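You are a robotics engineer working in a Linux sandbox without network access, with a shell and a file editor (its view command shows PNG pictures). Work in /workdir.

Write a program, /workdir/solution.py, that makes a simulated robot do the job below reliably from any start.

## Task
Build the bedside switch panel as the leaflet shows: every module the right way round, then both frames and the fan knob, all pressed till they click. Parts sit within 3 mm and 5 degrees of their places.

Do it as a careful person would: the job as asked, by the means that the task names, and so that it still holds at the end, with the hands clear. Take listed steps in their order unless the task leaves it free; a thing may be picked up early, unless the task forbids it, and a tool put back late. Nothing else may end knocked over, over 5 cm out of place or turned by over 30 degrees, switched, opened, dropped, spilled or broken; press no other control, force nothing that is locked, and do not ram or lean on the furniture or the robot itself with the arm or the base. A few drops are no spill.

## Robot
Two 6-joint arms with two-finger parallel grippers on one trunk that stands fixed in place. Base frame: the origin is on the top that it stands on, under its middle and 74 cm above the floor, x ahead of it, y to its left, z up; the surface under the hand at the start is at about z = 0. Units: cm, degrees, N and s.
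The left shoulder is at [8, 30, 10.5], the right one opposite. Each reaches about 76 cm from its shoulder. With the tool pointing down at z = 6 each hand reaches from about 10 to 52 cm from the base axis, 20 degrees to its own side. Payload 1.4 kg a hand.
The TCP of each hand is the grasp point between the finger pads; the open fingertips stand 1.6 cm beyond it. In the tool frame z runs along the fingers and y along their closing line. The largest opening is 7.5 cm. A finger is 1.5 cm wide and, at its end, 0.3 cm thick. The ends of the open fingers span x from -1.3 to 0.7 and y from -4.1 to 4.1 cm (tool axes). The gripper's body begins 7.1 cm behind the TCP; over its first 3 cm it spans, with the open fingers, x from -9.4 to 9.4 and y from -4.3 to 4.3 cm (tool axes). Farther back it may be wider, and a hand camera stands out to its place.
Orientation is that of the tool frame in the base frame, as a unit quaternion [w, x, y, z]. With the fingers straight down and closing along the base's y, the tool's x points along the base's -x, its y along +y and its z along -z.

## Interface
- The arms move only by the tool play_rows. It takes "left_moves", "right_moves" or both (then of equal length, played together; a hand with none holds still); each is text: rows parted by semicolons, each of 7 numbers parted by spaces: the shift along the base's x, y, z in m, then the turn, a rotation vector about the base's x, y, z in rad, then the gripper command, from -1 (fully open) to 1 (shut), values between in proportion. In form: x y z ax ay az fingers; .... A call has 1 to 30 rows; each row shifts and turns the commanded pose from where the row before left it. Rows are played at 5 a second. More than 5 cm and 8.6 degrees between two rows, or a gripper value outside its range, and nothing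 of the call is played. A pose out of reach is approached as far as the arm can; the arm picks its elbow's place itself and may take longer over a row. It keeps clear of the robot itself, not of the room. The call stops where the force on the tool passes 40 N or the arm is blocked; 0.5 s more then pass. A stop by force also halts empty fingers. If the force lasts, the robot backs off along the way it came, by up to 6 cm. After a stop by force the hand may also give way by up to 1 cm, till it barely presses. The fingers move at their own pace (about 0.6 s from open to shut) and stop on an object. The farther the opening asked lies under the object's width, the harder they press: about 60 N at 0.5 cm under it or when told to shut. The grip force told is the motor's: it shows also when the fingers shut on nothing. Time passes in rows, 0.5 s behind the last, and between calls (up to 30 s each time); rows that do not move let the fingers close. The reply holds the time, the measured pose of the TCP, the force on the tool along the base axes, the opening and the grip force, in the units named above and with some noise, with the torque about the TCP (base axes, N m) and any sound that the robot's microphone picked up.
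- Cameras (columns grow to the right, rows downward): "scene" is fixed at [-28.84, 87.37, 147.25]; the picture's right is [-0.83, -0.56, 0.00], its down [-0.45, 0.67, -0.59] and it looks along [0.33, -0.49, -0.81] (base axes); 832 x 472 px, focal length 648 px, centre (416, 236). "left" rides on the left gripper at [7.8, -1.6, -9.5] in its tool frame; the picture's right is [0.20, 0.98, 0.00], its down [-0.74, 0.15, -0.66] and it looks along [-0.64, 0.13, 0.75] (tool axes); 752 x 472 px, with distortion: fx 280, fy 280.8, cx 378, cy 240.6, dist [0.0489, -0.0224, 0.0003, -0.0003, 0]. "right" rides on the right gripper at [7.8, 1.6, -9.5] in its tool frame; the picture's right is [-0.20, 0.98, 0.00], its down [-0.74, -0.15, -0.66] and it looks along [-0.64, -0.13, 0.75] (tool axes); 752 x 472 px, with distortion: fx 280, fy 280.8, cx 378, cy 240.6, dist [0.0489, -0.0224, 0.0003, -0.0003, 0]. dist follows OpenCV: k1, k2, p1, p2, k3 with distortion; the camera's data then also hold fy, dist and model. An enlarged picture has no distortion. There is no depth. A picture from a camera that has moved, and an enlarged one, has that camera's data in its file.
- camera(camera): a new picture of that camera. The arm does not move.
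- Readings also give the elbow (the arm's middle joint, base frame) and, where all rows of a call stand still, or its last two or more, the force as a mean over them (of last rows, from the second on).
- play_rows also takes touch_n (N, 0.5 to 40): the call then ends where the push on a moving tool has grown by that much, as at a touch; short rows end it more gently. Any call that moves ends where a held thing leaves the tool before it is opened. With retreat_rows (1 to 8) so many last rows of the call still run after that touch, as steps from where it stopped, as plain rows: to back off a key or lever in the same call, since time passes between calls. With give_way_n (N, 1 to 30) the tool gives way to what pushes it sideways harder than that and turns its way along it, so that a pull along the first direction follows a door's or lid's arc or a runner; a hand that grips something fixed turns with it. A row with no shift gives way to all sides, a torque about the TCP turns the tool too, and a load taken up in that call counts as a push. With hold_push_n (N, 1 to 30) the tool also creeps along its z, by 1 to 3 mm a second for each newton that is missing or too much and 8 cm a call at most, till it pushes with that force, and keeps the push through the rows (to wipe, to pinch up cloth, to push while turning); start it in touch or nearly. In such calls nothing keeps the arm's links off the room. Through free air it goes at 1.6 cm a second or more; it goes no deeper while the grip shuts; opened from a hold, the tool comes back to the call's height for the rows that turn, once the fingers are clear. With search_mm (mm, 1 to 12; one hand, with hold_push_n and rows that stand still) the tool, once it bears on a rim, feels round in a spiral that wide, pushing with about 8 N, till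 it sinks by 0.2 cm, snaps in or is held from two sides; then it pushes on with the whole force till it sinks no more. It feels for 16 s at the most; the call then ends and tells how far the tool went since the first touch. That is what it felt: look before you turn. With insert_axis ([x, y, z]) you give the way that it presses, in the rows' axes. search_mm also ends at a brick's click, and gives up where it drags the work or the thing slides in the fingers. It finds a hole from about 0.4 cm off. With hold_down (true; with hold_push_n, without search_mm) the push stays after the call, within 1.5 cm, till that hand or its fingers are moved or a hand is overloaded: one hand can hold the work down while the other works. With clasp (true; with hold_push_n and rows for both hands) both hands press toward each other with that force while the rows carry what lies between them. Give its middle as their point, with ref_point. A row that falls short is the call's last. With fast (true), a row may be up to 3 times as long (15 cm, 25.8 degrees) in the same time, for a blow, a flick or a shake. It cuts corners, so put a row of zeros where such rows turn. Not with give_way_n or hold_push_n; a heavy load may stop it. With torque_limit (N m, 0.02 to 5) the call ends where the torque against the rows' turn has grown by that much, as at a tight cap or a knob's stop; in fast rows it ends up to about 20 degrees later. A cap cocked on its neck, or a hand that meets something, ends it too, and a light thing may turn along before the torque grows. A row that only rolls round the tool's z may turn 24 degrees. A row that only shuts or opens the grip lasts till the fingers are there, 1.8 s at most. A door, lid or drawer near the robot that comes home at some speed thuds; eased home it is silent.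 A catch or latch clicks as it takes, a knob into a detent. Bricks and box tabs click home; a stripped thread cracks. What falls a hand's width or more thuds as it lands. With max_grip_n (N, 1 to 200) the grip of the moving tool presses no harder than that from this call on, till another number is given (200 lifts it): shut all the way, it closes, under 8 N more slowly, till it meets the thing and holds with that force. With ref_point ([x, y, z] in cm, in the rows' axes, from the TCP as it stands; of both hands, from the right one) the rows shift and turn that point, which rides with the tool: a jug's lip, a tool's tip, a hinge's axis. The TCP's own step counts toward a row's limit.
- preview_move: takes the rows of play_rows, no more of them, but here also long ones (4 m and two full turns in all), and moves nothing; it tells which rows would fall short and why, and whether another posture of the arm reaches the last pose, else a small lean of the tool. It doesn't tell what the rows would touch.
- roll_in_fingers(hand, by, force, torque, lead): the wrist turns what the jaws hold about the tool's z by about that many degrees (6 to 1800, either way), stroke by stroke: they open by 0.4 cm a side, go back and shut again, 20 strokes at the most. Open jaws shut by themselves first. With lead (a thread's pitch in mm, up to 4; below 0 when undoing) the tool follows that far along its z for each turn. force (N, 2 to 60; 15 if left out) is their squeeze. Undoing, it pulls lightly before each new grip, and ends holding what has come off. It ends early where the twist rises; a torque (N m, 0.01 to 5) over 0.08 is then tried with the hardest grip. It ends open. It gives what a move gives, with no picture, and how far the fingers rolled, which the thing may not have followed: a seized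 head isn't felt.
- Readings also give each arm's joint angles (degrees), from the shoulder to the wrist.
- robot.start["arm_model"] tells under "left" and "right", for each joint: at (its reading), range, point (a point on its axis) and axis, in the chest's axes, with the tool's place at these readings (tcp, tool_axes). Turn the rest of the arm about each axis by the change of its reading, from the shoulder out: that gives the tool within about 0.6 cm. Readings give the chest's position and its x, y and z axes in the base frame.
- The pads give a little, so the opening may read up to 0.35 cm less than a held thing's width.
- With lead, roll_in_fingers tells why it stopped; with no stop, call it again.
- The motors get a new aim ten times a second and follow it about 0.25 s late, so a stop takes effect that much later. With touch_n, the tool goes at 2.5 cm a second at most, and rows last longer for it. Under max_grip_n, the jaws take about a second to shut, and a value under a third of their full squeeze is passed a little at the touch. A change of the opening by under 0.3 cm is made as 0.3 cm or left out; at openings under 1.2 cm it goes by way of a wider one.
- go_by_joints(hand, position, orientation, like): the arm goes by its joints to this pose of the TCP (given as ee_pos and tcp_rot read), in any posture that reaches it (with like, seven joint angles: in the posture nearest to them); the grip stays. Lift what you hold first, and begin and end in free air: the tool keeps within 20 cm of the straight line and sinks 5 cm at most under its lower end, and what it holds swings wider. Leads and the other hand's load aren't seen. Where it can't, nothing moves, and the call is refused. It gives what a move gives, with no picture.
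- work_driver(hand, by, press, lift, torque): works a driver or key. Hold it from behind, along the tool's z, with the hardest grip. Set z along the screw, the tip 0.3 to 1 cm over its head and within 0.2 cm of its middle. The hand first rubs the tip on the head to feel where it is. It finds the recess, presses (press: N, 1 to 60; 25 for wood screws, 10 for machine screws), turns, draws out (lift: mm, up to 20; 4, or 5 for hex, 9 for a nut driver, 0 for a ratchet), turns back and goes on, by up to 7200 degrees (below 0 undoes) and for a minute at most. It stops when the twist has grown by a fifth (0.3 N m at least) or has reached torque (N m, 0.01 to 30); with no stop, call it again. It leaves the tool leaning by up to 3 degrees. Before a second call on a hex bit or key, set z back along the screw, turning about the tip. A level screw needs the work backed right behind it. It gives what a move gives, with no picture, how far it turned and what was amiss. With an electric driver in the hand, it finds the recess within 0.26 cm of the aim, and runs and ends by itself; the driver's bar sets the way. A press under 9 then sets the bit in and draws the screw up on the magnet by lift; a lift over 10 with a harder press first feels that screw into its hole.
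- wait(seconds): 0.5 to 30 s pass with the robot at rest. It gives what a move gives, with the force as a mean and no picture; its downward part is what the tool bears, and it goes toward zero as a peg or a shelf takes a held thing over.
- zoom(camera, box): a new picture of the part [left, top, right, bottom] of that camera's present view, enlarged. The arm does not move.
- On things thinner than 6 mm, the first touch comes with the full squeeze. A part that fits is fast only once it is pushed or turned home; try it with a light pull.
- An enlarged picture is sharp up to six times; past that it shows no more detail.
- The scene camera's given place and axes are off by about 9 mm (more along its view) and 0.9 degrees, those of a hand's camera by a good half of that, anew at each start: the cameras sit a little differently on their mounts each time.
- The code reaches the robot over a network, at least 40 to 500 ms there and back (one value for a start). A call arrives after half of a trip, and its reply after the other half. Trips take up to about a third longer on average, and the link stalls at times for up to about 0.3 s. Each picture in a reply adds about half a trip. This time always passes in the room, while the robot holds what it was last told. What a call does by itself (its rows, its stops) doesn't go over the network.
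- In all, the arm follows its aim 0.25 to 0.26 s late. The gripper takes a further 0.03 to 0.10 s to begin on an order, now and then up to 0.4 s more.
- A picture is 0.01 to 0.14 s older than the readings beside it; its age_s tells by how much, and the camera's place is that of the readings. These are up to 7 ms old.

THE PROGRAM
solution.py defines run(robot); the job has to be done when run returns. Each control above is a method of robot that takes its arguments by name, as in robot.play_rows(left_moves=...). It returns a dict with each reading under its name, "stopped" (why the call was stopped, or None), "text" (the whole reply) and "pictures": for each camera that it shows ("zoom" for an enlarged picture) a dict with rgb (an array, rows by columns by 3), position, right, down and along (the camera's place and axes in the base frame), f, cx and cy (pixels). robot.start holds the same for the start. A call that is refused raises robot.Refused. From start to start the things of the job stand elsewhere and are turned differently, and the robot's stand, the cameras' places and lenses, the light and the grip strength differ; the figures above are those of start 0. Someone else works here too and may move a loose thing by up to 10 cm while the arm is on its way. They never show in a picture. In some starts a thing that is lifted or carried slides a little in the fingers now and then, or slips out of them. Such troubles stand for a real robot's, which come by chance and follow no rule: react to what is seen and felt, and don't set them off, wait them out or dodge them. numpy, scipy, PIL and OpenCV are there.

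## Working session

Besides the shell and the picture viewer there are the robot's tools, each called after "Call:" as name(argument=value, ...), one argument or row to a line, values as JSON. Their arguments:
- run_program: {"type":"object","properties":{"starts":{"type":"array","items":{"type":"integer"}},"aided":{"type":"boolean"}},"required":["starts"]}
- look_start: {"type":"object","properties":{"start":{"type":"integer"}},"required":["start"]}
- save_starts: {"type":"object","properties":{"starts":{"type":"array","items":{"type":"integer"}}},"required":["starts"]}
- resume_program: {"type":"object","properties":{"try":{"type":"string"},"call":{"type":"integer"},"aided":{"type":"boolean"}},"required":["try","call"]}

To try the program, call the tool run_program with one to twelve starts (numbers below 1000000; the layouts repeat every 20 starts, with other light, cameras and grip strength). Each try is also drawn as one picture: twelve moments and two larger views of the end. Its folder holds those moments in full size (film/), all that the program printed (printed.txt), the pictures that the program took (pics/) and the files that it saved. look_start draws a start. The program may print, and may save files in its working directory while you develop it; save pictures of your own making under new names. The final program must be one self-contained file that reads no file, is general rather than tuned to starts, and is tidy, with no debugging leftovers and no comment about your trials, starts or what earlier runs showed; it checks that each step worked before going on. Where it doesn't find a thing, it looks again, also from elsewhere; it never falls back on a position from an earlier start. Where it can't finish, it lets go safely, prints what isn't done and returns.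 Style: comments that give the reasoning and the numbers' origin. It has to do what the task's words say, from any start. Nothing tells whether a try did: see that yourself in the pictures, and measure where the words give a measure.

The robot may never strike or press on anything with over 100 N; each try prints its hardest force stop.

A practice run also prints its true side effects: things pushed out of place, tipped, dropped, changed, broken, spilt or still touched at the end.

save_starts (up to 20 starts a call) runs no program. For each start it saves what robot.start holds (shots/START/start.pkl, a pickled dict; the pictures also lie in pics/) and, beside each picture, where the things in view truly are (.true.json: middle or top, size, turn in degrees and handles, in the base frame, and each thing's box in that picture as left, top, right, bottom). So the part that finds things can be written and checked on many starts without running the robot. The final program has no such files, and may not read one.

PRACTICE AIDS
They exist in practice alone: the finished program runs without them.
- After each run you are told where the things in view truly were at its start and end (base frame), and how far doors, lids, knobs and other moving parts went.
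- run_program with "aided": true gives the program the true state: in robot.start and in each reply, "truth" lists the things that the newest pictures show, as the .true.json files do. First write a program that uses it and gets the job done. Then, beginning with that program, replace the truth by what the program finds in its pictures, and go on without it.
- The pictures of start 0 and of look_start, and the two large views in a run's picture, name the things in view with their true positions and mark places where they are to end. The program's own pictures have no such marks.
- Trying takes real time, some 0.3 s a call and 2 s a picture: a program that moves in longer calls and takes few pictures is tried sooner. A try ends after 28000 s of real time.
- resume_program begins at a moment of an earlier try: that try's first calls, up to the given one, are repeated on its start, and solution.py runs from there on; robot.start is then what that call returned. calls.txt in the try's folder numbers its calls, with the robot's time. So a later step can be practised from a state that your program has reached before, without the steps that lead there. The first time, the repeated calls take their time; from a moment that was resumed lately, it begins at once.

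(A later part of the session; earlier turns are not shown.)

```bash
cd /workdir && cat src/p5*.py src/p7*.py
```

```text
# ---------------------------------------------------------------- finding the parts

class Kind:
    """A kind of part: its shape, the colour of its cap and the marks on its face.

    A colour is three logarithms against the table's white: brightness, red over blue, and green
    over these two. A mark is x, y, width, length, and how much lighter it is than the face.
    """

    def __init__(self, shape, colour, marks=(), turns=(0, 180)):
        self.shape, self.colour, self.marks, self.turns = shape, np.array(colour), marks, turns


# Colours and marks are measured in close pictures of the parts.
SWITCH_MARKS = [(0, 1.43, 1.25, 0.56, 1.0), (0, -0.9, 1.5, 0.55, 0.3)]
QUARTERS = (0, 90, 180, 270)
KINDS = {
    "lamp": Kind(SINGLE, (-1.9, 0.1, 0.05), SWITCH_MARKS),
    "privacy": Kind(SINGLE, (-1.1, 1.6, -0.45), SWITCH_MARKS),
    "service": Kind(SINGLE, (-1.0, -0.65, 0.9), SWITCH_MARKS),
    "charger": Kind(SINGLE, (-0.7, -1.35, 0.05), [(0, 1.44, 1.55, 0.7, -1.0), (0, 0.32, 1.55, 0.7, -1.0),
                                                  (0, -1.2, 1.2, 0.55, 0.4)]),
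    "blank": Kind(SINGLE, (0.0, 0.0, 0.0)),
    "socket": Kind(SOCKET, (-0.08, 0.23, 0.07), [(0, 1.12, 0.7, 0.7, -1.0), (-1.06, -1.0, 0.53, 0.53, -1.0),
                                                 (1.06, -1.0, 0.53, 0.53, -1.0)], QUARTERS),
    "regulator": Kind(REGULATOR, (-0.5, -0.1, 0.0), [(0, 1.9, 2.65, 0.42, 1.0)], QUARTERS),
    "frame": Kind(FRAME, (-2.0, 0.3, 0.08)),
    "knob": Kind(KNOB, (0.0, 0.0, 0.0), turns=range(0, 360, 15)),
}
BODY_COLOUR = np.array([-0.85, -0.13, 0.0])
SIDES_OF_TABLE = {"left": ((2, -4), (54, 54)), "right": ((2, -54), (54, 4))}  # as far as the arms can take things


def lay(shape, turn):
    """The pose in which a shape, turned so, lies on the plane z = 0 with its middle over the origin."""
    return shift(*-apply(turn, shape.middle[None])[0, :2], -apply(turn, shape.corners)[:, Z].min()) @ turn


def ways_to_lie(shape, fallen):
    """The turns in which a shape lies still, but for half turns about its own z."""
    if shape is FRAME:
        return [np.eye(4)]
    if shape is KNOB:
        return [np.eye(4)] + [spin(Y, 90)] * fallen
    on_side = [spin(Y, LYING)] * (fallen or shape is SINGLE)
    return [np.eye(4)] + on_side + [spin(X, ON_END), spin(Y, 180)] * fallen


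def colour_on_top(thing, corners, views, others):
    """The colour of the face of one of a thing's boxes that looks up, or None if no view shows it."""
    axis = np.abs(thing.T[Z, :3]).argmax()
    ranges = [np.linspace(low + 0.25, high - 0.25, 5) for low, high in corners.T]
    ranges[axis] = corners[int(thing.T[Z, axis] > 0), axis]
    points = apply(thing.T, np.stack(np.meshgrid(*ranges), -1).reshape(-1, 3))
    samples = np.concatenate([(view.sample(view.project(points)) / view.white)[view.shows(points, [thing, *others])]
                              for view in views])
    if len(samples) < 8:
        return None
    red, green, blue = np.log(samples).T
    return np.median([(red + green + blue) / 3, red - blue, green - (red + blue) / 2], axis=1)


def colour_misfit(seen, colour):
    """How far a colour is from the expected one, in units of its spread.

    A face in shadow is lit by the boards alone: up to a unit darker, and yellower with that.
    """
    if seen is None:
        return 0.0
    shade = np.clip(colour[0] - seen[0], 0, 1.2)
    spread = np.array([0.3, 0.1, 0.05]) + np.abs(colour) * [0.05, 0.2, 0.15] + 0.08 * (colour[0] < -1.5)
    return np.linalg.norm([*(seen - colour - shade * np.array([-1, 0.3, 0.08])) / spread, shade])


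def read_mark(part, views, others):
    """Turns a part's pose so that its mark points along y, and notes whether that is sure."""
    kind = KINDS[part.kind]
    if not kind.marks:
        part.sure = True
        return
    half = part.shape.boxes[0, 1, :2] - 0.1
    face = np.stack([*np.meshgrid(*(np.linspace(-h, h, int(h / 0.05)) for h in half)), np.zeros((half[::-1] / 0.05).astype(int))], -1)
    evidence = np.zeros(len(kind.turns))
    for view in views:
        eye = apply(inv(part.T), view.T[None, :3, 3])[0]
        detail = view.focal[0] * eye[Z] / (eye @ eye)  # pixels per cm on the face, where it is foreshortened most
        points = apply(part.T, face.reshape(-1, 3))
        shown = view.shows(points, [part, *others]).reshape(face.shape[:2]).astype(float)
        if detail < 3 or shown.mean() < 0.6:
            continue

        def local(values):
            """Without what changes slowly, as shadows do."""
            around = ndimage.gaussian_filter(values * shown, 5) / (ndimage.gaussian_filter(shown, 5) + 1e-6)
            return (values - around) * shown

        seen = local(np.log(view.sample(view.project(points))).mean(-1).reshape(shown.shape))
        for k, turn in enumerate(kind.turns):
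            x, y, _ = np.moveaxis(apply(spin(Z, -turn), face), -1, 0)
            marks = local(sum(light * ((abs(x - mx) < width / 2) & (abs(y - my) < length / 2))
                              for mx, my, width, length, light in kind.marks))
            evidence[k] += min(1, detail / 10) * (seen * marks).sum() / (np.linalg.norm(seen) * np.linalg.norm(marks) + 1e-6)
    second, best = np.argsort(evidence)[-2:]
    lead = evidence[best] - evidence[second]
    if lead > (0.3 if part.sure else 0.05):
        part.T, part.sure = part.T @ spin(Z, kind.turns[best]), lead > 0.3


def floor_at(points, bases):
    """The height of the table, or of the board or panel on it, under each point."""
    height = np.zeros(len(points))
    for base in bases:
        inside = (np.abs(apply(inv(base.T), points)[:, :2]) < base.shape.boxes[0, 1, :2]).all(1)
        height = np.maximum(height, inside * base.T[Z, 3])
    return height


def refit(shape, T, views, others, bases, reaches, along, turn):
    """Fits a loose part that lies about at T: flat on its floor, or else leaning over that floor's edge."""
    points = apply(T, shape.points)
    floors = floor_at(points, bases)
    found = fit(shape, T, views, others, reaches, slack_of(T, along, 0.1, 0.4, turn))
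    if np.ptp(floors) > 0:
        middle = points.mean(0)
        base = max(bases, key=lambda base: floor_at(points, [base]).mean())
        out = apply(inv(base.T), middle[None])[0, :2] / base.shape.boxes[0, 1, :2]
        axis = np.abs(out).argmax()
        edge = np.cross(UP, base.T[:3, axis] * np.sign(out[axis]))
        # A part of 2 to 3 cm on a step of 0.8 cm leans by up to some 35 degrees.
        for lean in (0, 10, 20, 30):
            leaning = shift(*middle) @ nudge(np.r_[0, 0, 0, lean * edge]) @ shift(*-middle) @ T
            points = apply(leaning, shape.points)
            leaning = shift(z=(floor_at(points, bases) - points[:, Z]).max()) @ leaning
            other = fit(shape, leaning, views, others, (reaches[0], *reaches), slack_of(leaning, along + 0.2, 0.3, 6, turn + 3))
            if other.score > found.score + 0.03:
                found = other
    return found


def overlap(a, b):
    """Whether two things would lie in each other."""
    def within(inner, outer):
        points = apply(inv(outer.T) @ inner.T, 0.8 * inner.shape.points + 0.2 * inner.shape.middle)
        if inner.shape is FRAME:
            points = apply(inv(outer.T) @ inner.T, inner.shape.points)
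        return ((points > outer.shape.boxes[:, :1]) & (points < outer.shape.boxes[:, 1:])).all(-1).any()

    distance = np.linalg.norm(a.middle - b.middle)
    return distance < a.shape.radius + b.shape.radius and (distance < 1.5 or within(a, b) or within(b, a))


def colour_misfits(thing, names, views, others):
    """How badly a thing's colours go with each of the named kinds."""
    cap, body = thing.shape.boxes[0], thing.shape.boxes[1]
    module = thing.shape not in (FRAME, KNOB)
    grey = colour_misfit(colour_on_top(thing, body, views, others), BODY_COLOUR) if module and thing.T[Z, Z] < 0.7 else 0.0
    seen = colour_on_top(thing, cap, views, others)
    return np.hypot([3.0 if seen is None else colour_misfit(seen, KINDS[name].colour) for name in names], grey)


def agreement(thing, views, others):
    """How well a thing's edges show, each view being allowed the millimetre that it may be off."""
    slack = np.diag(np.square([0.1] * 3 + [0.5] * 3))
    fits = [fit(thing.shape, thing.T, [view], others, (0.25,), slack) for view in views]
    return sum(found.score * found.count for found in fits) / (sum(found.count for found in fits) + 20)


def candidates(views, area, wanted, known, bases, fallen):
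    """Things in an area that may be of the wanted kinds (a list), each with its merit.

    With `fallen` it also tries the ways and places in which only a part that fell would lie.
    """
    for shape in (FRAME, SOCKET, SINGLE, KNOB):
        names = sorted({name for name in wanted if np.array_equal(KINDS[name].shape.boxes[0], shape.boxes[0])})
        floors = [REST_TOP] * (shape is FRAME) + [0, BOARD_TOP] * (fallen or shape is not FRAME) + [PANEL_TOP] * fallen
        for turn, floor in itertools.product(ways_to_lie(shape, fallen) if names else (), floors):
            span = 360 if abs(turn[Z, Z]) < 0.5 else {SOCKET: 90, KNOB: 1}.get(shape, 180)
            yaws = np.arange(0, span, 15 / shape.radius)  # steps that move its corners by a quarter of a cm
            tries = 5 + 2 * sum(map(wanted.count, names))
            for T in search(shape, shift(z=floor) @ lay(shape, turn), views, area, yaws, 0.15, 120):
                thing = Thing(shape, T)
                close = near(views, thing.middle, 36)
                if (not close or floor not in (REST_TOP, *floor_at(apply(T, shape.corners), bases))
                        or any(overlap(thing, other) for other in known)
                        or colour_misfits(thing, names, close, known).min() > 7):
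                    continue
                thing.T = refit(shape, T, close, known, bases, (0.5, 0.3, 0.2), 0.3, 4).T
                score = agreement(thing, close, known)
                for name, misfit in zip(names, colour_misfits(thing, names, close, known)):
                    yield score - 0.04 * misfit, Thing(KINDS[name].shape, thing.T, name)
                tries -= 1
                if not tries:
                    break


def find_parts(views, hands, wanted, known, bases, fallen, refuted):
    """Finds as many as it can of the wanted kinds of part on these hands' sides, clear of the known things.

    A find counts for less each time that a close look has refuted one like it.
    """
    def doubts(part):
        return sum(other.kind == part.kind and np.linalg.norm(other.middle - part.middle) < 0.7
                   and other.T[:3, Z] @ part.T[:3, Z] > 0.95 for other in refuted)

    options = [(merit - 0.12 * doubts(part), part) for hand in hands
               for merit, part in candidates(views, SIDES_OF_TABLE[hand], wanted, known, bases, fallen)]
    parts, wanted = [], list(wanted)
    for merit, part in sorted(options, key=lambda option: -option[0]):
        # Parts reach 0.45 to 0.75; grain, shadows and other things' edges about 0.25.
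        if merit > 0.32 and part.kind in wanted and not any(overlap(part, other) for other in parts):
            wanted.remove(part.kind)
            part.merit = merit
            parts.append(part)
    for part in parts:
        read_mark(part, near(views, part.middle, 36), [other for other in parts + known if other is not part])
    return parts


# ---------------------------------------------------------------- choosing grasps
# Half of the modules lie on their sides, and neither hand reaches every slot or turns every way. So
# a part may have to be put down and taken anew on its way; the planner finds the cheapest such chain.

PLAY = 1.1  # how much wider than a part the fingers open round it
HOVER = 4.3  # from here a module's foot clears its neighbours' caps by a centimetre


class Grasps:
    """Ways to hold a shape: poses of the tool in its axes, with their widths and costs.

    `last` marks those with which the part can be put in: by its ends, as the row has no room beside it.
    """

    def __init__(self, entries):
        self.poses, self.width, self.cost, self.last = map(np.array, zip(*entries))


def grasps_of(shape, all_ways):
    """Grasps at every lean round the closing lines that suit a shape; with `all_ways` also awkward ones."""
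    width, length, _ = np.ptp(shape.corners, axis=0)
    cap = (0, 0, -0.5)
    if shape is KNOB:
        lines = [(spin(Z, yaw), (0, 0, -0.8), 2 * KNOB_RADIUS, 0, True) for yaw in range(0, 180, 15)]
    elif shape is FRAME:
        lines = [(np.eye(4), (0, 0, -0.2), length, 0, True)]
    else:
        lines = [(np.eye(4), cap, length, 0, True)]
        if all_ways or shape is not SINGLE:
            lines.append((spin(Z, 90), cap, width, 0.3, False))
        if all_ways and shape is not REGULATOR:
            lines.append((spin(X, 90), (0, 0, -MODULE_HEIGHT / 2), MODULE_HEIGHT, 0.5, False))
    entries = []
    for (axes, centre, across, cost, last), lean, flip in itertools.product(lines, np.arange(-180, 180, 5.0), (0, 180)):
        # From above the pads end short of a cap's lower edge, to stay clear of the panel; from the side they go deeper.
        past = 0.25 + 0.35 * np.sin(np.radians(lean)) ** 2 if abs(lean) <= 130 else 0.15
        grasp = shift(*centre) @ axes @ spin(Y, 180 - lean) @ spin(Z, flip) @ shift(z=past - TIP)
        entries.append((grasp, across, cost, last and abs(lean) <= 45))
    return Grasps(entries)


def pokes_of(shape):
    """Ways to press on a shape's top with the fingertips, in the form of grasps.

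    They go on a frame's two long bars, beside the regulator's shaft, and else shut on the middle.
    """
    opening = {FRAME: 5.15, REGULATOR: 2.6}.get(shape, 0.0)
    yaws = (0, 180) if shape is FRAME else range(0, 360, 15)
    # The tips are 1.2 cm wide, and a leaning hand presses with their lower edge.
    return Grasps([(tool_pose((0, 0, 0), yaw, lean) @ shift(-0.6 * np.clip(lean / 10, -1, 1), 0, -TIP), opening, 0, True)
                   for yaw in yaws for lean in range(-40, 46, 5)])


def grasp_costs(arm, ground, places, grasps, spare, tight=False):
    """What it costs to hold a part at each place with each grasp; endless where the arm can't.

    `spare` is how many degrees every joint must have left. With `tight` the margins may be used up.
    """
    costs = np.full((len(places), len(grasps.poses)), np.inf)
    sink = places[:, Z] @ grasps.poses[:, :, Z].T
    level = places[:, Z] @ grasps.poses[:, :, Y].T
    away = np.hypot(*(places[:, :2, 3] - arm_root(arm.hand)[:2]).T)[:, None]
    i, j = np.nonzero((sink < -0.5) & (abs(level) < 0.55) & (away > 8) & (away < 64))
    T = places[i] @ grasps.poses[j]
    q = arm.calibration.rough_joints(T)
    reached = leeway(q) > spare
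    i, j, T, q = (part[reached] for part in (i, j, T, q))
    both = np.array([q, arm.calibration.rough_joints(shift(z=HOVER) @ T)])
    left = (leeway(both) + [[0], [1 + 3 * tight]]).min(0)
    for barred in arm.barred:
        left[(abs(both - barred).max(-1) < 7).any(0)] = 0
    room = np.full(len(T), -1.0)
    for width in np.unique(grasps.width):
        index = np.flatnonzero((grasps.width[j] == width) & (left > spare))
        for chunk in np.array_split(index, len(index) // 3000 + 1):
            room[chunk] = ground.room_for_hand(arm.hand, T[chunk], width + PLAY) + 0.3 * tight
            chunk = chunk[room[chunk] > 0]
            room[chunk] = np.minimum(room[chunk], room_from_robot(arm.hand, both[:, chunk]).min(0) + 1.0 * tight)
    lean = np.degrees(np.arccos(np.minimum(-sink[i, j], 1)))
    cost = grasps.cost[j] + (lean / 60) ** 2 + 0.5 * np.exp(-left / 4) + 0.4 * np.exp(-np.maximum(room, 0) / 0.3)
    cost += (np.maximum(away[i, 0] - 45, 0) / 14) ** 2  # stretched far out, the arm is up to 0.7 cm off
    costs[i, j] = np.where(room > 0, cost, np.inf)
    return costs


def free_spots(ground, shape):
    """Spots on the table and the boards where a shape has level room all round, some 5 cm apart."""
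    reach = np.linalg.norm((shape.corners - shape.middle)[:, :2], axis=1).max() + 0.7
    disc = cv2.getStructuringElement(cv2.MORPH_ELLIPSE, (2 * round(reach / Ground.CELL) + 1,) * 2)
    flat = (cv2.dilate(ground.heights, disc) == cv2.erode(ground.heights, disc)) & (ground.heights < BOARD_TOP + 0.05)
    openness = ndimage.distance_transform_edt(ground.heights < BOARD_TOP + 0.05) * flat
    x, y = np.indices(Ground.SIZE) * Ground.CELL + Ground.CORNER[:, None, None]
    openness[(x < 5) | (abs(y) > 42)] = 0  # stay well in from the table's edges
    spots = []
    while openness.max() > 0:
        best = np.unravel_index(openness.argmax(), Ground.SIZE)
        spots.append((x[best], y[best], ground.heights[best]))
        openness[np.hypot(x - x[best], y - y[best]) < 4] = 0
    return np.array(spots).reshape(-1, 3)


def free_places(ground, part):
    """Poses in which a part can be put down: upright, or on its side if it has to be turned over."""
    turns = [np.eye(4)]
    if part.T[Z, Z] < 0.5 and part.shape not in (FRAME, KNOB):
        turns += [spin(Y, LYING), spin(Y, -LYING)]
    yaws = spin(Z, np.arange(0, 360, 90.0 if part.shape is KNOB else 30.0))
    spots = shift(*free_spots(ground, part.shape).T)
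    return (spots[:, None, None] @ yaws[:, None] @ [lay(part.shape, turn) for turn in turns]).reshape(-1, 4, 4)


class Step:
    """One pick and place: which arm, its grasp and that grasp's width, where to, and whether that is the goal."""

    def __init__(self, cost, arm, grasp, width, place, last):
        self.cost, self.arm, self.grasp, self.width, self.place, self.last = cost, arm, grasp, width, place, last


def plan(arms, ground, part, goals, all_ways, tight):
    """The first step of the cheapest way to bring a part to one of the goals, or None."""
    grasps, goals = grasps_of(part.shape, all_ways), np.array(goals)

    def costs(places, spare, tight=False):
        return np.concatenate([grasp_costs(arm, ground, places, grasps, spare, tight) for arm in arms], axis=1)

    def step(total, place, last):
        best = total.argmin()
        arm, grasp = divmod(best, len(grasps.poses))
        return Step(total[best], arms[arm], grasps.poses[grasp], grasps.width[grasp], place[best], last)

    take = costs(part.T[None], 2.0, tight)[0]
    if not np.isfinite(take).any():
        return None
    # Leaning counts the more where the part is pressed in.
    put = costs(goals, 3.0) * 4 + np.tile(np.where(grasps.last, 0, np.inf), len(arms))
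    best = step(take + put.min(0), goals[put.argmin(0)], True)
    extra = 2.0  # the cost of putting a part down and taking it anew
    if best.cost > take.min() + put.min() + extra:
        places = free_places(ground, part)
        hold = costs(places, 5.0)
        detour = sum(np.linalg.norm(places[:, :3, 3] - end[:3, 3], axis=1) for end in (part.T, goals[0])) / 100
        onward = put.min(0)
        for _ in range(3):
            via = hold + ((hold + onward).min(1) + detour + extra)[:, None]
            onward = via.min(0)
            best = min(best, step(take + onward, places[via.argmin(0)], False), key=lambda option: option.cost)
    return best if np.isfinite(best.cost) else None


def plan_aside(arms, ground, part, grasps, held, away_from):
    """The cheapest step that puts a part down anywhere 9 cm or more from a point, or None."""
    places = free_places(ground, part)
    places = places[np.linalg.norm(places[:, :3, 3] - away_from, axis=1) > 9]
    steps = []
    for arm in arms if len(places) else ():
        total = grasp_costs(arm, ground, places, grasps, 3.0) + (places[:, Z, Z] < 0.5)[:, None]
        total += np.linalg.norm(places[:, :3, 3] - part.middle, axis=1)[:, None] / 50
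        if not held:
            total += grasp_costs(arm, ground, part.T[None], grasps, 2.0)
        place, grasp = np.unravel_index(total.argmin(), total.shape)
        if np.isfinite(total.min()):
            steps.append(Step(total.min(), arm, grasps.poses[grasp], grasps.width[grasp], places[place], False))
    return min(steps, key=lambda step: step.cost, default=None)
```

```bash
cd /workdir && cat src/p4*.py; cat dev/rec.py dev/hooks.py; ls tmp/*.py | tr '\n' ' '
```

```text
# ---------------------------------------------------------------- where the hands truly are

class Calibration:
    """What parts an arm's readings from the truth: an offset and a sag in each joint, the place of
    the arm's root, and the camera's seat on the hand."""

    # Spreads of the offsets (degrees), the root (cm) and of the turn that the fingers leave open in the
    # seat (degrees). The robot's description has the hand up to 6 degrees off but only some millimetres,
    # so the large offsets are in the wrist.
    SPREAD = np.array([0.7, 0.6, 0.6, 3.0, 1.5, 3.0] + [0.3, 0.3, 0.5] + [0.3] * 3)
    SAG = np.array([0, 0.05, 0.08, 0.5, 0.5, 0.5])  # degrees per N m, fitted to looks from all over the reach

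    def __init__(self, hand, start, told_seat):
        self.hand, self.start, self.told_seat, self.finger_seat = hand, start, told_seat, told_seat
        self.white, self.blur = None, None
        self.set_errors(np.zeros(len(self.SPREAD)))

    def set_errors(self, errors):
        self.errors, self.seat = errors, nudge(np.r_[0, 0, 0, errors[9:]]) @ self.finger_seat
        # The root is counted from where it would leave the hand's first position true.
        q = inverse(self.hand, self.start)
        self.root = shift(*(self.start - forward(self.hand, q + self.bend(q)))[:3, 3] + errors[6:9])

    def find_seat(self, views):
        """Finds the camera's seat from where the open fingers stand in its pictures."""
        for view in views:
            view.T = self.told_seat
        guesses = [shift(x, y, z) for x, y, z in itertools.product((-0.4, 0.4), repeat=3)]
        slack = np.diag(np.square([0.6] * 3 + [0.001] * 3))
        found = max((fit(OPEN_FINGERS, T, views[:3], [], (0.8, 0.5, 0.3), slack) for T in guesses),
                    key=lambda found: found.score)
        found = fit(OPEN_FINGERS, found.T, views, [], (0.3, 0.2, 0.15), slack)
        self.finger_seat = inv(found.T) @ self.told_seat
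        self.set_errors(self.errors)
        return found.score

    def find_tone(self, views):
        """Measures the camera's blur, and takes the table's colour, the bulk of the bright pixels, as its white."""
        self.blur = np.median([view.blur() for view in views])
        pixels = np.concatenate([view.image[::8, ::8].reshape(-1, 3) for view in views])
        blue = pixels[:, 2]
        self.white = np.median(pixels[(blue > np.percentile(blue, 75)) & (blue < np.percentile(blue, 97))], axis=0)

    def bend(self, q):
        return self.errors[:6] + self.SAG * weight_torques(self.hand, q)

    def true(self, read):
        """The true pose of the tool for a pose that is read."""
        q = inverse(self.hand, read)
        return self.root @ forward(self.hand, q + self.bend(q))

    def joints(self, T):
        """The joint angles that are read when the tool truly is at T."""
        q = inverse(self.hand, inv(self.root) @ T)
        return q - self.bend(q)

    def rough_joints(self, T):
        """The same without the sag: good to half a degree, and quick for many poses."""
        return inverse(self.hand, inv(self.root) @ T) - self.errors[:6]

    def camera(self, told):
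        """The true pose of the camera for a pose that a picture tells."""
        return self.true(told @ inv(self.told_seat)) @ self.seat

    def prepare(self, view):
        view.sharpen(self.blur)
        view.mask_fingers(self.seat)
        view.T, view.white = self.camera(view.told), self.white
        return view


class Sighting:
    """A landmark as one view shows it: its pose from the camera, and a weight for that pose."""

    def __init__(self, view, landmark, found):
        self.view, self.landmark, self.seen = view, landmark, inv(view.T) @ found.T
        # Play in the joints leaves each view about 0.05 cm and 0.15 degrees off on its own.
        lever = np.eye(6)
        lever[:3, 3:] = np.radians(np.cross(np.eye(3), inv(self.seen)[:3, 3]))
        play = lever @ np.diag(np.square([0.05] * 3 + [0.15] * 3)) @ lever.T
        values, vectors = np.linalg.eigh(inv(inv(found.information + 1e-6 * np.eye(6)) + play))
        self.weight = np.sqrt(np.abs(values))[:, None] * vectors.T


def adjust(calibrations, sightings):
    """Finds the arms' errors and the landmarks' places on the table that best explain all sightings.

    Gives each sighting's misfit, in units of its own spread.
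    """
    landmarks = list(dict.fromkeys(sighting.landmark for sighting in sightings))
    places, size = [landmark.T for landmark in landmarks], len(Calibration.SPREAD)
    told = np.array([sighting.view.told for sighting in sightings])
    seen = np.array([sighting.seen for sighting in sightings])
    weights = np.array([sighting.weight for sighting in sightings])
    hands = np.array([sighting.view.hand for sighting in sightings])

    def misfits(x):
        cameras = told.copy()
        for calibration, errors in zip(calibrations, x[:2 * size].reshape(2, size)):
            calibration.set_errors(errors * Calibration.SPREAD)
            mine = hands == calibration.hand
            cameras[mine] = calibration.camera(told[mine])
        for landmark, place, (ahead, left, turn) in zip(landmarks, places, x[2 * size:].reshape(-1, 3)):
            landmark.T = place @ shift(ahead, left) @ spin(Z, turn)
        gaps = gap(cameras @ seen, np.array([sighting.landmark.T for sighting in sightings]))
        return (weights @ gaps[..., None])[..., 0]

    def residuals(x):
        errors = misfits(x)
        # A sighting that is far off is a wrong one, and is given ever less say.
        errors /= (1 + (errors ** 2).sum(1, keepdims=True) / 16) ** 0.25
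        return np.r_[errors.ravel(), x[:2 * size], x[2 * size:] / 10]

    start = np.concatenate([c.errors / Calibration.SPREAD for c in calibrations] + [np.zeros(3 * len(landmarks))])
    return np.linalg.norm(misfits(least_squares(residuals, start, ftol=1e-4).x), axis=1)


def level(T, z):
    """The pose T laid flat at height z."""
    return shift(*T[:2, 3], z) @ spin(Z, heading(T[:3, X]))


def best_fit(shape, poses, views, others, reaches, spreads):
    fits = [fit(shape, T, views, others, reaches, slack_of(T, *spreads)) for T in poses]
    return max(fits, key=lambda found: found.score * min(1, found.count / 60))


def find_panel(view, hints):
    """The empty panel in one view whose camera may still be 2 cm and 6 degrees off."""
    reaches, spreads = (1.5, 1.0, 0.7, 0.5, 0.3, 0.2, 0.2), (2.0, 1.5, 5.0, 4.0)
    poses = search(PANEL, shift(z=PANEL_TOP), [view], ((10, -25), (50, 25)), np.arange(0, 360, 4.0), 0.25, 10)
    best = best_fit(PANEL, poses + hints, [view], [], reaches, spreads)
    # The slots repeat, so a fit can lock a pitch off, or half a turn.
    for _ in range(2):
        poses = [best.T @ spin(Z, turn) @ shift(step * PITCH, rise)
                 for turn in (0, 180) for step, rise in ((0, 0), (-1, 0), (1, 0), (0, -0.7), (0, 0.7))]
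        best = max(best, best_fit(PANEL, poses, [view], [], reaches, spreads), key=lambda found: found.score)
    return best


def near(views, point, distance=40.0):
    return [view for view in views if np.linalg.norm(view.T[:3, 3] - point) < distance]


def find_board(views, hand, panel):
    """The board on one hand's side: roughly by its wood, then by its edges."""
    area = ((8, 0), (58, 52)) if hand == "left" else ((8, -52), (58, 0))
    mine = [view for view in views if view.hand == hand]
    wood = plan_view(mine, area, BOARD_TOP, 0.4, woodiness)
    inside = np.mgrid[-10.9:11:0.2, -12.9:13:0.2, 0:1].reshape(3, -1).T
    flat = best_matches(wood, area, 0.4, inside, None, np.arange(-180, 0, 3.0), 1)[0]
    poses = [flat @ shift(x, y, BOARD_TOP) for x in (-0.6, 0, 0.6) for y in (-0.6, 0, 0.6)]
    found = best_fit(BOARD, poses, mine, [panel], (0.8, 0.5, 0.3, 0.3), (1.0, 0.05, 0.1, 2.0))
    return Thing(BOARD, level(found.T, BOARD_TOP), "board")


def calibrate(calibrations, views):
    """Calibrates both arms on the panel and the boards. Gives these, or None if the views disagree."""
    def settle(sightings):
        misfits = adjust(list(calibrations.values()), sightings)
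        for view in views:
            view.T = calibrations[view.hand].camera(view.told)
        return misfits

    def sight(landmarks, reaches, spreads):
        fits = [(view, mark, fit(mark.shape, mark.T, [view], [other for other in landmarks if other is not mark],
                                 reaches, slack_of(mark.T, *spreads)))
                for mark in landmarks for view in near(views, mark.middle)]
        return [Sighting(view, mark, found) for view, mark, found in fits
                if found.count > 45 and found.score > (0.55 if mark.shape is PANEL else 0.45)]

    for hand, calibration in calibrations.items():
        mine = [view for view in views if view.hand == hand]
        calibration.find_seat(mine)
        calibration.find_tone(mine)
        for view in mine:
            calibration.prepare(view)
    # Views of the panel are tried till each hand has one that leaves no doubt.
    first, best = {}, dict.fromkeys(SIDE, 0.55)
    for view in sorted(views, key=lambda view: np.hypot(*(view.T[:2, 3] - (15, 0)))):
        if best[view.hand] < 0.78:
            found = find_panel(view, [found.T for _, found in first.values()])
            if found.score > best[view.hand] and found.count > 170:
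                first[view.hand], best[view.hand] = (view, found), found.score
    if len(first) < 2:
        return None
    panel = Thing(PANEL, level(first["left"][1].T, PANEL_TOP), "panel")
    settle([Sighting(view, panel, found) for view, found in first.values()])
    settle(sight([panel], (0.8, 0.6, 0.4, 0.3, 0.2), (0.7, 0.5, 1.5, 1.5)))
    landmarks = [panel] + [find_board(views, hand, panel) for hand in SIDE]
    settle(sight(landmarks, (0.5, 0.3, 0.2), (0.3, 0.2, 0.7, 0.7)))
    sightings = sight(landmarks, (0.3, 0.2), (0.2, 0.15, 0.5, 0.5))
    misfits = settle(sightings)
    agreed = [s.view.hand for s, misfit in zip(sightings, misfits) if s.landmark is panel and misfit < 6]
    calibrate.info = misfits, agreed
    return landmarks if min(agreed.count(hand) for hand in SIDE) >= 3 else None


# ---- dev only
import pickle, time, traceback, os
np.set_printoptions(precision=2, suppress=True, linewidth=200)
LOG = []; T0 = time.time(); LIMIT = 80 * 60
_out = open("dev.txt", "w", buffering=1); _print = print
def print(*a, **k): _print(*a, file=_out)
def _light(r):
    r = {k: v for k, v in r.items() if k != "text" or "heard" in r}
    if r.get("pictures"): r["pictures"] = {c: {k: v for k, v in p.items() if k != "rgb"} for c, p in r["pictures"].items()}
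    return r
class Rec:
    def __init__(self, robot):
        self._r, self.start, self.n, self.truth, self.tag = robot, robot.start, 0, robot.start.get("truth"), ""
        self.Refused = robot.Refused
        self.last = robot.start
        self.loud = False
    def __getattr__(self, name):
        f = getattr(self._r, name)
        def call(**kw):
            if time.time() - T0 > LIMIT: raise TimeoutError('dev limit')
            r = f(**kw); self.n += 1
            if r.get("truth"): self.truth = r["truth"]
            if "left_ee_pos" in r: self.last = r
            opts = " ".join("%s=%s" % (k[:5], v if not k.endswith("moves") else v.count(";") + 1) for k, v in kw.items() if k != "insert_axis")
            LOG.append(dict(n=self.n, name=name, kw=kw, tag=self.tag, reply=_light(r), read=_light(self.last)))
            if name not in ("camera", "zoom"):
                h = "left" if "left_moves" in kw or kw.get("hand") == "left" else "right"
                extra = {k: v for k, v in r.items() if k not in self.start and k not in ("text", "stopped", "truth") and not k.startswith(("stop", "left joints", "right joints", "left_mean", "right_mean"))}
                if self.loud or r["stopped"] or extra:
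                    print("    #%d t%.0f" % (self.n, r["time"]), opts, "p", r[h + "_ee_pos"], "F", r[h + "_wrist_force"], "w", r[h + "_grip_width"], r[h + "_grip_force"], (r["stopped"] or "").replace("stopped in ", "").replace(" hand", "")[:60], " ".join("%s: %s" % (k[-20:], str(v)[:70]) for k, v in extra.items()))
            return r
        return call

def _note(self, what, *a):
    R = self.link.robot
    if what in ("again", "hand", "panel"):
        view, kind, found, before, *more = a
        print("  #%d %s %.2f %d" % (R.n, what, found.score, found.count), gap(before, found.T), *[np.array(m) for m in more])
        LOG[-1].setdefault("things", []).append((kind, found.T)); LOG[-1]["view"] = view.T
        LOG[-1].setdefault("before", []).append(before); LOG[-1]["fitted"] = len(self.fitted)
    elif what == "off":
        print("  off", a[0])
    elif what == "pressed":
        print("  pressed #%d" % R.n, a[0][:3], a[1].hand[0], "lean %.0f" % np.degrees(np.arccos(-a[2][2, 2]) * np.sign(-a[2][2, 0])), "F", np.array(a[1].reading("wrist_force")), "snaps", self.link.snaps, self.link.pops)
    elif what == "step":
        kind, part, step = a
        ln = lambda T: round(np.degrees(np.arctan2(-T[2, 0], -T[2, 2])))
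        if step is None: print("STEP", kind, "none"); return
        print("STEP #%d t%.0f" % (R.n, self.link.reading["time"]), kind, "(%s)" % part.kind, step.arm.hand, "IN" if step.last else "via", ln(part.T @ step.grasp), ln(step.place @ step.grasp), "w%.1f" % step.width, "sure" if part.sure else "?", part.middle, step.place[:3, 3], "c%.1f" % step.cost, flush=True)
        STATES[R.n] = dump_state(self)
Job.note = _note
STATES = {}
def dump_state(job):
    return dict(cal={h: (a.calibration.start, a.calibration.told_seat, a.calibration.finger_seat, a.calibration.errors.copy(), (a.calibration.white, a.calibration.blur), a.grip, a.width) for h, a in job.arms.items()},
                working=job.working and job.working.hand, panel=job.panel.T, boards={h: b.T for h, b in job.boards.items()},
                parts=[(p.kind, p.T, p.sure) for p in job.parts], done=len(job.fitted))
def load_state(job, S):
    for h, a in job.arms.items():
        start, told, seat, errors, white, a.grip, a.width = S["cal"][h]
        c = a.calibration = Calibration(h, start, told); c.finger_seat, (c.white, c.blur) = seat, white; c.set_errors(errors)
    job.working = job.arms.get(S["working"])
    job.fitted = [(KINDS[k].shape, s) for k, s in SEATS[:S["done"]]]; job.open_seats = SEATS[S["done"]:]
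    job.panel = Thing(panel_shape(job.fitted), S["panel"], "panel"); job.boards = {h: Thing(BOARD, T, "board") for h, T in S["boards"].items()}
    job.parts = []
    for k, T, sure in S["parts"]:
        p = Thing(KINDS[k].shape, T, k); p.sure = sure; job.parts.append(p)
_add = Job.add_parts
def _add_parts(self, views, hands, fallen):
    t0 = time.process_time(); _add(self, views, hands, fallen)
    print("SURVEY #%d" % self.link.robot.n, list(hands), fallen, "%.0fs" % (time.process_time() - t0), "panel", self.panel.T[:2, 3], round(heading(self.panel.T[:3, 0]), 1), "missing", self.missing())
    print("   ", " ".join("%s%.2f(%.0f,%.0f,t%.0f)" % (p.kind[:2], getattr(p, "merit", 0), *p.middle[:2], np.degrees(np.arccos(min(1, p.T[2, 2])))) for p in self.parts))
    pics = [e for e in LOG if e["name"] == "camera" and e["kw"]["camera"] != "scene"][-len(views):]
    for e, v in zip(pics, views): e["view"] = v.T; e["tag"] = "survey"; e["things"] = [(p.kind, p.T) for p in self.parts] + [("panel", self.panel.T)]; e["fitted"] = len(self.fitted)
Job.add_parts = _add_parts
_cal = calibrate
def calibrate(c, v):
    r = _cal(c, v)
    m, ag = getattr(calibrate, "info", ([], []))
    print("CALIB", r is not None, len(m), [ag.count(h) for h in SIDE], np.sort(m)[::-1][:4])
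    return r
_run = run
def run(robot):
    R = Rec(robot)
    try:
        _run(R)
    except Exception:
        traceback.print_exc(file=_out); _print("CRASH")
    print("CPU %.0f real %.0f" % (time.process_time(), time.time() - T0))
    pickle.dump(dict(log=LOG, start=R.start, states=STATES), open("log.pkl", "wb"))
tmp/E.py tmp/J.py tmp/L.py tmp/S.py tmp/b1.py tmp/b2.py tmp/c1.py tmp/c2.py tmp/c3.py tmp/c4.py tmp/c5.py tmp/c6.py tmp/c7.py tmp/c8.py tmp/c9.py tmp/calerr.py tmp/calerr2.py tmp/calfit.py tmp/calfit2.py tmp/d1.py tmp/e1.py tmp/e2.py tmp/e3.py tmp/e4.py tmp/e5.py tmp/endstate.py tmp/ent.py tmp/ent2.py tmp/f1.py tmp/f2.py tmp/f3.py tmp/g.py tmp/heard.py tmp/hold.py tmp/ins.py tmp/ins2.py tmp/k0.py tmp/k1.py tmp/k2.py tmp/lib.py tmp/mem.py tmp/mkset.py tmp/p1.py tmp/path.py tmp/pic.py tmp/pr.py tmp/ps.py tmp/raw.py tmp/rt.py tmp/sheet.py tmp/show.py tmp/slips.py tmp/surv_sight.py tmp/t1.py tmp/t10.py tmp/t11.py tmp/t12.py tmp/t13.py tmp/t14.py tmp/t15.py tmp/t16.py tmp/t17.py tmp/t18.py tmp/t19.py tmp/t2.py tmp/t20.py tmp/t21.py tmp/t22.py tmp/t23.py tmp/t3.py tmp/t4.py tmp/t5.py tmp/t6.py tmp/t7.py tmp/t8.py tmp/t9.py tmp/tr.py 
```

```bash
cd /workdir && cat tmp/L.py tmp/mkset.py tmp/E.py tmp/e1.py tmp/ent.py tmp/ent2.py; ls runs | tail -14; du -sh runs; df -h . | tail -1
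```

```text
import glob,pickle,time,sys,os
for _f in sorted(glob.glob('/workdir/src/p[0-9]*.py')): exec(compile(open(_f).read(),_f,'exec'))
sys.path.insert(0,'/workdir/tmp')
from sheet import sheet
np.set_printoptions(precision=2, suppress=True, linewidth=200)
def draw(view,things,im=None,col=(0,255,0),z=1,others=None):
    if im is None: im=cv2.resize((255*(view.rgb/255.)**0.7).astype('u1'),None,fx=z,fy=z,interpolation=cv2.INTER_CUBIC)
    for t in things:
        i=edges_in_sight(view,t,[o for o in (things if others is None else others) if o is not t])
        for p in (view.project(apply(t.T,t.shape.points[i]))+.5)*z: cv2.circle(im,(int(p[0]),int(p[1])),1,col,-1)
    return im
STARTS=(0,1,3,7,9,10,13,14,15,16,17,18)
def load(s,run='010'): return pickle.load(open(f'/workdir/runs/{run}_start{s}/log.pkl','rb'))
def read_pose(r,h):
    q=r[h+'_tcp_rot'];return pose(Rotation.from_quat([*q[1:],q[0]]).as_matrix(),r[h+'_ee_pos'])
def mkviews(L,tags=('survey',)):
    V=[]
    for e in L:
        if e['tag'] in tags:
            v=View(e['pic'],e['cam'],e['read'][e['cam']+'_grip_width']);v.truth=e['truth'];v.tag=e['tag'];v.read=e['read'];V.append(v)
    return V
def mkcal(L):
    return {h:Calibration(h,tool_pose((39.8,29.7*SIDE[h],11.5),0),inv(read_pose(e['read'],h))@View(e['pic'],h,0).told) for h in SIDE for e in [[e for e in L if e['cam']==h][0]]}
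def setup(s,tags=('survey',)):
    L=load(s);V=mkviews(L,tags);C,M=pickle.load(open('/workdir/tmp/cal.pkl','rb'))[s]
    cal=mkcal(L)
    for h in SIDE: cal[h].finger_seat=C[h][0];cal[h].set_errors(e12(C[h][1]))
    for h in SIDE: cal[h].find_tone([v for v in mkviews(L) if v.hand==h])
    for v in V: v.white=cal[v.hand].white;v.mask_fingers(cal[v.hand].seat);v.T=cal[v.hand].camera(v.told)
    return V,cal,[Thing(sh,T,k) for sh,T,k in zip((PANEL,BOARD,BOARD),M,('panel','board','board'))]
def use(n): exec(open(f'/workdir/tmp/{n}.py').read().split('\nif __name__')[0],globals())

def loadrun(run):
    from PIL import Image
    D=pickle.load(open(f'/workdir/runs/{run}/log.pkl','rb'))
    class P(dict):
        def __missing__(s,k):
            if k=='rgb': return np.array(Image.open(s['file']).convert('RGB'))
            raise KeyError(k)
    files={}
    for f in sorted(glob.glob(f'/workdir/runs/{run}/pics/*.png'),key=lambda f:int(os.path.basename(f).split('_')[0])):
        n,c=os.path.basename(f)[:-4].split('_')
        if int(n)>0: files.setdefault(c,[]).append(f)
    for e in D['log']:
        for c,p in list((e['reply'].get('pictures') or {}).items()):
            e['reply']['pictures'][c]=P(p,file=files[c].pop(0))
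    assert not any(files.values()),{c:len(f) for c,f in files.items()}
    return D
def e12(e): return np.delete(e,[6,7,8]) if len(e)==15 else e
# test set of close looks (views prepared), from runs
exec(open('/workdir/tmp/hold.py').read().split("if __name__")[0])
SH={'socket':SOCKET,'regulator':REGULATOR,'frame':FRAME,'knob':KNOB,'panel':PANEL}
out=[]
for run in sys.argv[2:]:
    D=loadrun(run);S=D['states'][min(D['states'])];nf=0
    for e in D['log']:
        th=e.get('things',[])
        if e['name']!='zoom' or not th or e['n']>700: continue
        P=[t for t in e['reply']['truth'] if 'panel' in t['name']]
        if P and P[0]['tilt']>0: continue
        if th[0][0]=='frame':
            nf+=1
            if nf>4: break
        h=e['kw']['camera'];p=e['reply']['pictures']['zoom']
        St=D['states'][max(k for k in D['states'] if k<e['n'])]
        out.append(dict(run=run,n=e['n'],h=h,pic=dict(p),w=e['read'][h+'_grip_width'],held=e['read'][h+'_grip_force']>20,things=th,before=e['before'],fitted=e['fitted'],truth=e['reply']['truth'],S=St,read=read_pose(e['read'],h)))
pickle.dump(out,open(sys.argv[1],'wb'));print(len(out))
exec(open('/workdir/tmp/hold.py').read().split("if __name__")[0])
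from PIL import Image
NAME={'regulator':'fan reg','knob':'fan knob','frame':'cover'}
def mkview(o):
    C=cals(o['S'])[o['h']];C.white,C.blur=o['S']['cal'][o['h']][4]
    pic=dict(o['pic']);pic['rgb']=np.array(Image.open(pic['file']).convert('RGB'))
    return C.prepare(View(pic,o['h'],o['w'])),C
def truth_of(o,kind,m):
    return min([t for t in o['truth'] if NAME.get(kind,kind) in t['name']],key=lambda t:np.linalg.norm(m-t['centre']),default=None)
def hand_set(f='tmp/set16.pkl'):
    out=[]
    for o in pickle.load(open(f,'rb')):
        if not o['held'] or len(o['things'])<2: continue
        kind=o['things'][0][0];sh=KINDS[kind].shape;B=o['before'][0];t=truth_of(o,kind,apply(B,sh.middle[None])[0]);P=truth_of(o,'panel',B[:3,3])
        if t is None or P is None or t['tilt']>20: continue
        v,C=mkview(o);o.update(view=v,tool=C.true(o['read']),kind=kind,shape=sh,t=t,P=shift(*P['centre'][:2],4)@spin(Z,P['yaw']));out.append(o)
    return out
def rel_err(o,T,panel=None):
    panel=o['things'][1][1] if panel is None else panel
    m=apply(inv(panel)@T,o['shape'].middle[None])[0];tm=apply(inv(o['P']),np.array([o['t']['centre']]))[0]
    return np.r_[m-tm,np.degrees(np.arccos(min(1,T[2,2])))-o['t']['tilt']]
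exec(open('/workdir/tmp/E.py').read())
O=hand_set();print(len(O))
def tried(o,x,z,lean,slide,tip,shape=None):
    hold=shift(x,0,TIP+z)@spin(Y,lean)@shift(z=-TIP)@inv(o['tool'])@o['before'][0]
    axes=np.kron(np.eye(2),hold[:3,:3]);slack=axes.T@np.diag(np.square([slide,0.1,slide,0.4,tip,0.4]))@axes
    return fit(shape or o['shape'],o['tool']@hold,[o['view']],[],CLOSE_REACHES,slack)
def report(name,Ts):
    E=np.array([rel_err(o,T) for o,T in zip(O,Ts)])
    bad=[(o['run'][9:],o['n'],o['kind'][:3],e.round(2).tolist()) for o,e in zip(O,E) if abs(e[:2]).max()>0.3 or abs(e[3])>3]
    g=(abs(E[:,:2]).max(1)<0.3)
    print(name,'mean',E[g].mean(0),'sd',E[g].std(0),'n>0.15',(abs(E[:,:2]).max(1)>0.15).sum(),bad)
if __name__=='__main__':
    report('old',[o['things'][0][1] for o in O])
    R=[[tried(o,0,0,0,0.25,0.6)]+[tried(o,x,z,0,0.3,1.5) for x,z in ((0.5,0),(-0.5,0),(0,0.5),(0,-0.5))]+[tried(o,0,0,l,0.4,4) for l in (0,-10,10)] for o in O]
    report('first',[r[0].T for r in R])
    for c,m1,m2 in ((0.3,2,4),(0.3,3,6),(0.4,3,6),(0.2,3,6)):
        pen=[0]+[m1]*4+[m2]*3
        report('ev %s'%((c,m1,m2),),[r[int(np.argmax([f.count*(f.score-c)-p for f,p in zip(r,pen)]))].T for r in R])
# per guide_in: kind, lean, last stage offset, final height, search?
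import sys,re,glob,collections
import numpy as np
rows=[]
for d in sorted(glob.glob('runs/%s_start*'%sys.argv[1]),key=lambda d:int(d.split('start')[1])):
    cur=None
    for l in open(d+'/dev.txt'):
        m=re.match(r'STEP #(\d+) t(\d+) (\w+) \((\w+)\) (\w+) (IN|via) (\S+) (\S+)',l)
        if m: st=m
        m=re.match(r'  #(\d+) panel',l)
        if m: cur=dict(run=d.split('start')[1],n=int(m[1]),kind=st[3],hand=st[5][0],lean=int(st[8]),off=[],S=False)
        elif l.startswith('  off'):
            cur['off'].append([float(x) for x in l[l.index('[')+1:l.index(']')].split()])
            if len(cur['off'])==1: rows.append(cur)
        elif 'searc' in l: cur['S']=True
if __name__=='__main__':
  for k in ('regulator','socket','frame','knob','single'):
    R=[r for r in rows if r['kind']==k or k=='single' and r['kind'] in('lamp','privacy','blank','service','charger')]
    print(k,len(R),'search',sum(r['S'] for r in R),'final h',' '.join('%.1f%s'%(r['off'][-1][2],'s'*r['S']) for r in sorted(R,key=lambda r:r['off'][-1][2])[:: 1 if k!='single' else 3]))
  print('failed:',[(r['run'],r['n'],r['kind'],r['lean'],r['off'][-1][2]) for r in rows if r['off'][-1][2]>1.0])
  for name,R in (('direct',[r for r in rows if not r['S']]),('search',[r for r in rows if r['S']])):
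    o=np.array([r['off'][-2] for r in R]);print(name,len(R),'rms last stage',np.sqrt((o**2).mean(0)).round(2),'stages',np.mean([len(r['off'])-1 for r in R]).round(1),'lean>25',sum(abs(r['lean'])>25 for r in R))
exec(open('tmp/ent.py').read().split("if __name__")[0])
import pickle
NAME={'regulator':'fan reg','knob':'fan knob','frame':'cover'}
ZS={'regulator':4.2,'frame':4.5,'knob':6.2}
LOGS={}
def rel(e,kind,seat=None):
    tr=e['reply'].get('truth') or [];P=[t for t in tr if 'panel' in t['name']]
    if not P: return None
    P=P[0];a=np.radians(P['yaw']);R=np.array([[np.cos(a),np.sin(a)],[-np.sin(a),np.cos(a)]])
    h='left' if 'left_moves' in e['kw'] else 'right'
    C=[t for t in tr if NAME.get(kind,kind) in t['name']]
    if not C: return None
    t=min(C,key=lambda t:np.linalg.norm(np.subtract(t['centre'],e['read'][h+'_ee_pos']))-t['centre'][2])
    u,v=R@(np.array(t['centre'][:2])-P['centre'][:2]);p=2.225/2
    return u-p*round(u/p),v-4.3*np.sign(v),t['centre'][2]-ZS.get(kind,3.7),t['tilt'],e['reply'][h+'_wrist_force'][2],e['reply'][h+'_grip_width']
def trace(r):
    if r['run'] not in LOGS: LOGS[r['run']]={e['n']:e for e in pickle.load(open('runs/%s_start%s/log.pkl'%(sys.argv[1],r['run']),'rb'))['log']}
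    L=LOGS[r['run']];out=[]
    for n in range(r['n']+len(r['off'])-1,r['n']+14):
        if n not in L or L[n]['name']!='play_rows': break
        x=rel(L[n],r['kind'])
        if x: out.append(('S' if 'search_mm' in L[n]['kw'] else '')+'(%.1f %.1f %.1f t%d F%.0f)'%x[:5]+'!'*('heard' in L[n]['reply']))
        if x and x[2]>3.5: break
    return '%s#%d %s%s %d: '%(r['run'],r['n'],r['kind'][:3],r['hand'],r['lean'])+' '.join(out).replace('-0.0','0').replace('0.0','0')
if __name__=='__main__':
    for r in rows:
        if eval(sys.argv[2]): print(trace(r))
017_start4
017_start6
018_start0
018_start1
018_start12
018_start13
018_start15
018_start17
018_start19
018_start2
018_start3
018_start5
018_start7
018_start9
3.5G	runs
/dev/vda        252G  5.1G   77G   7% /
```

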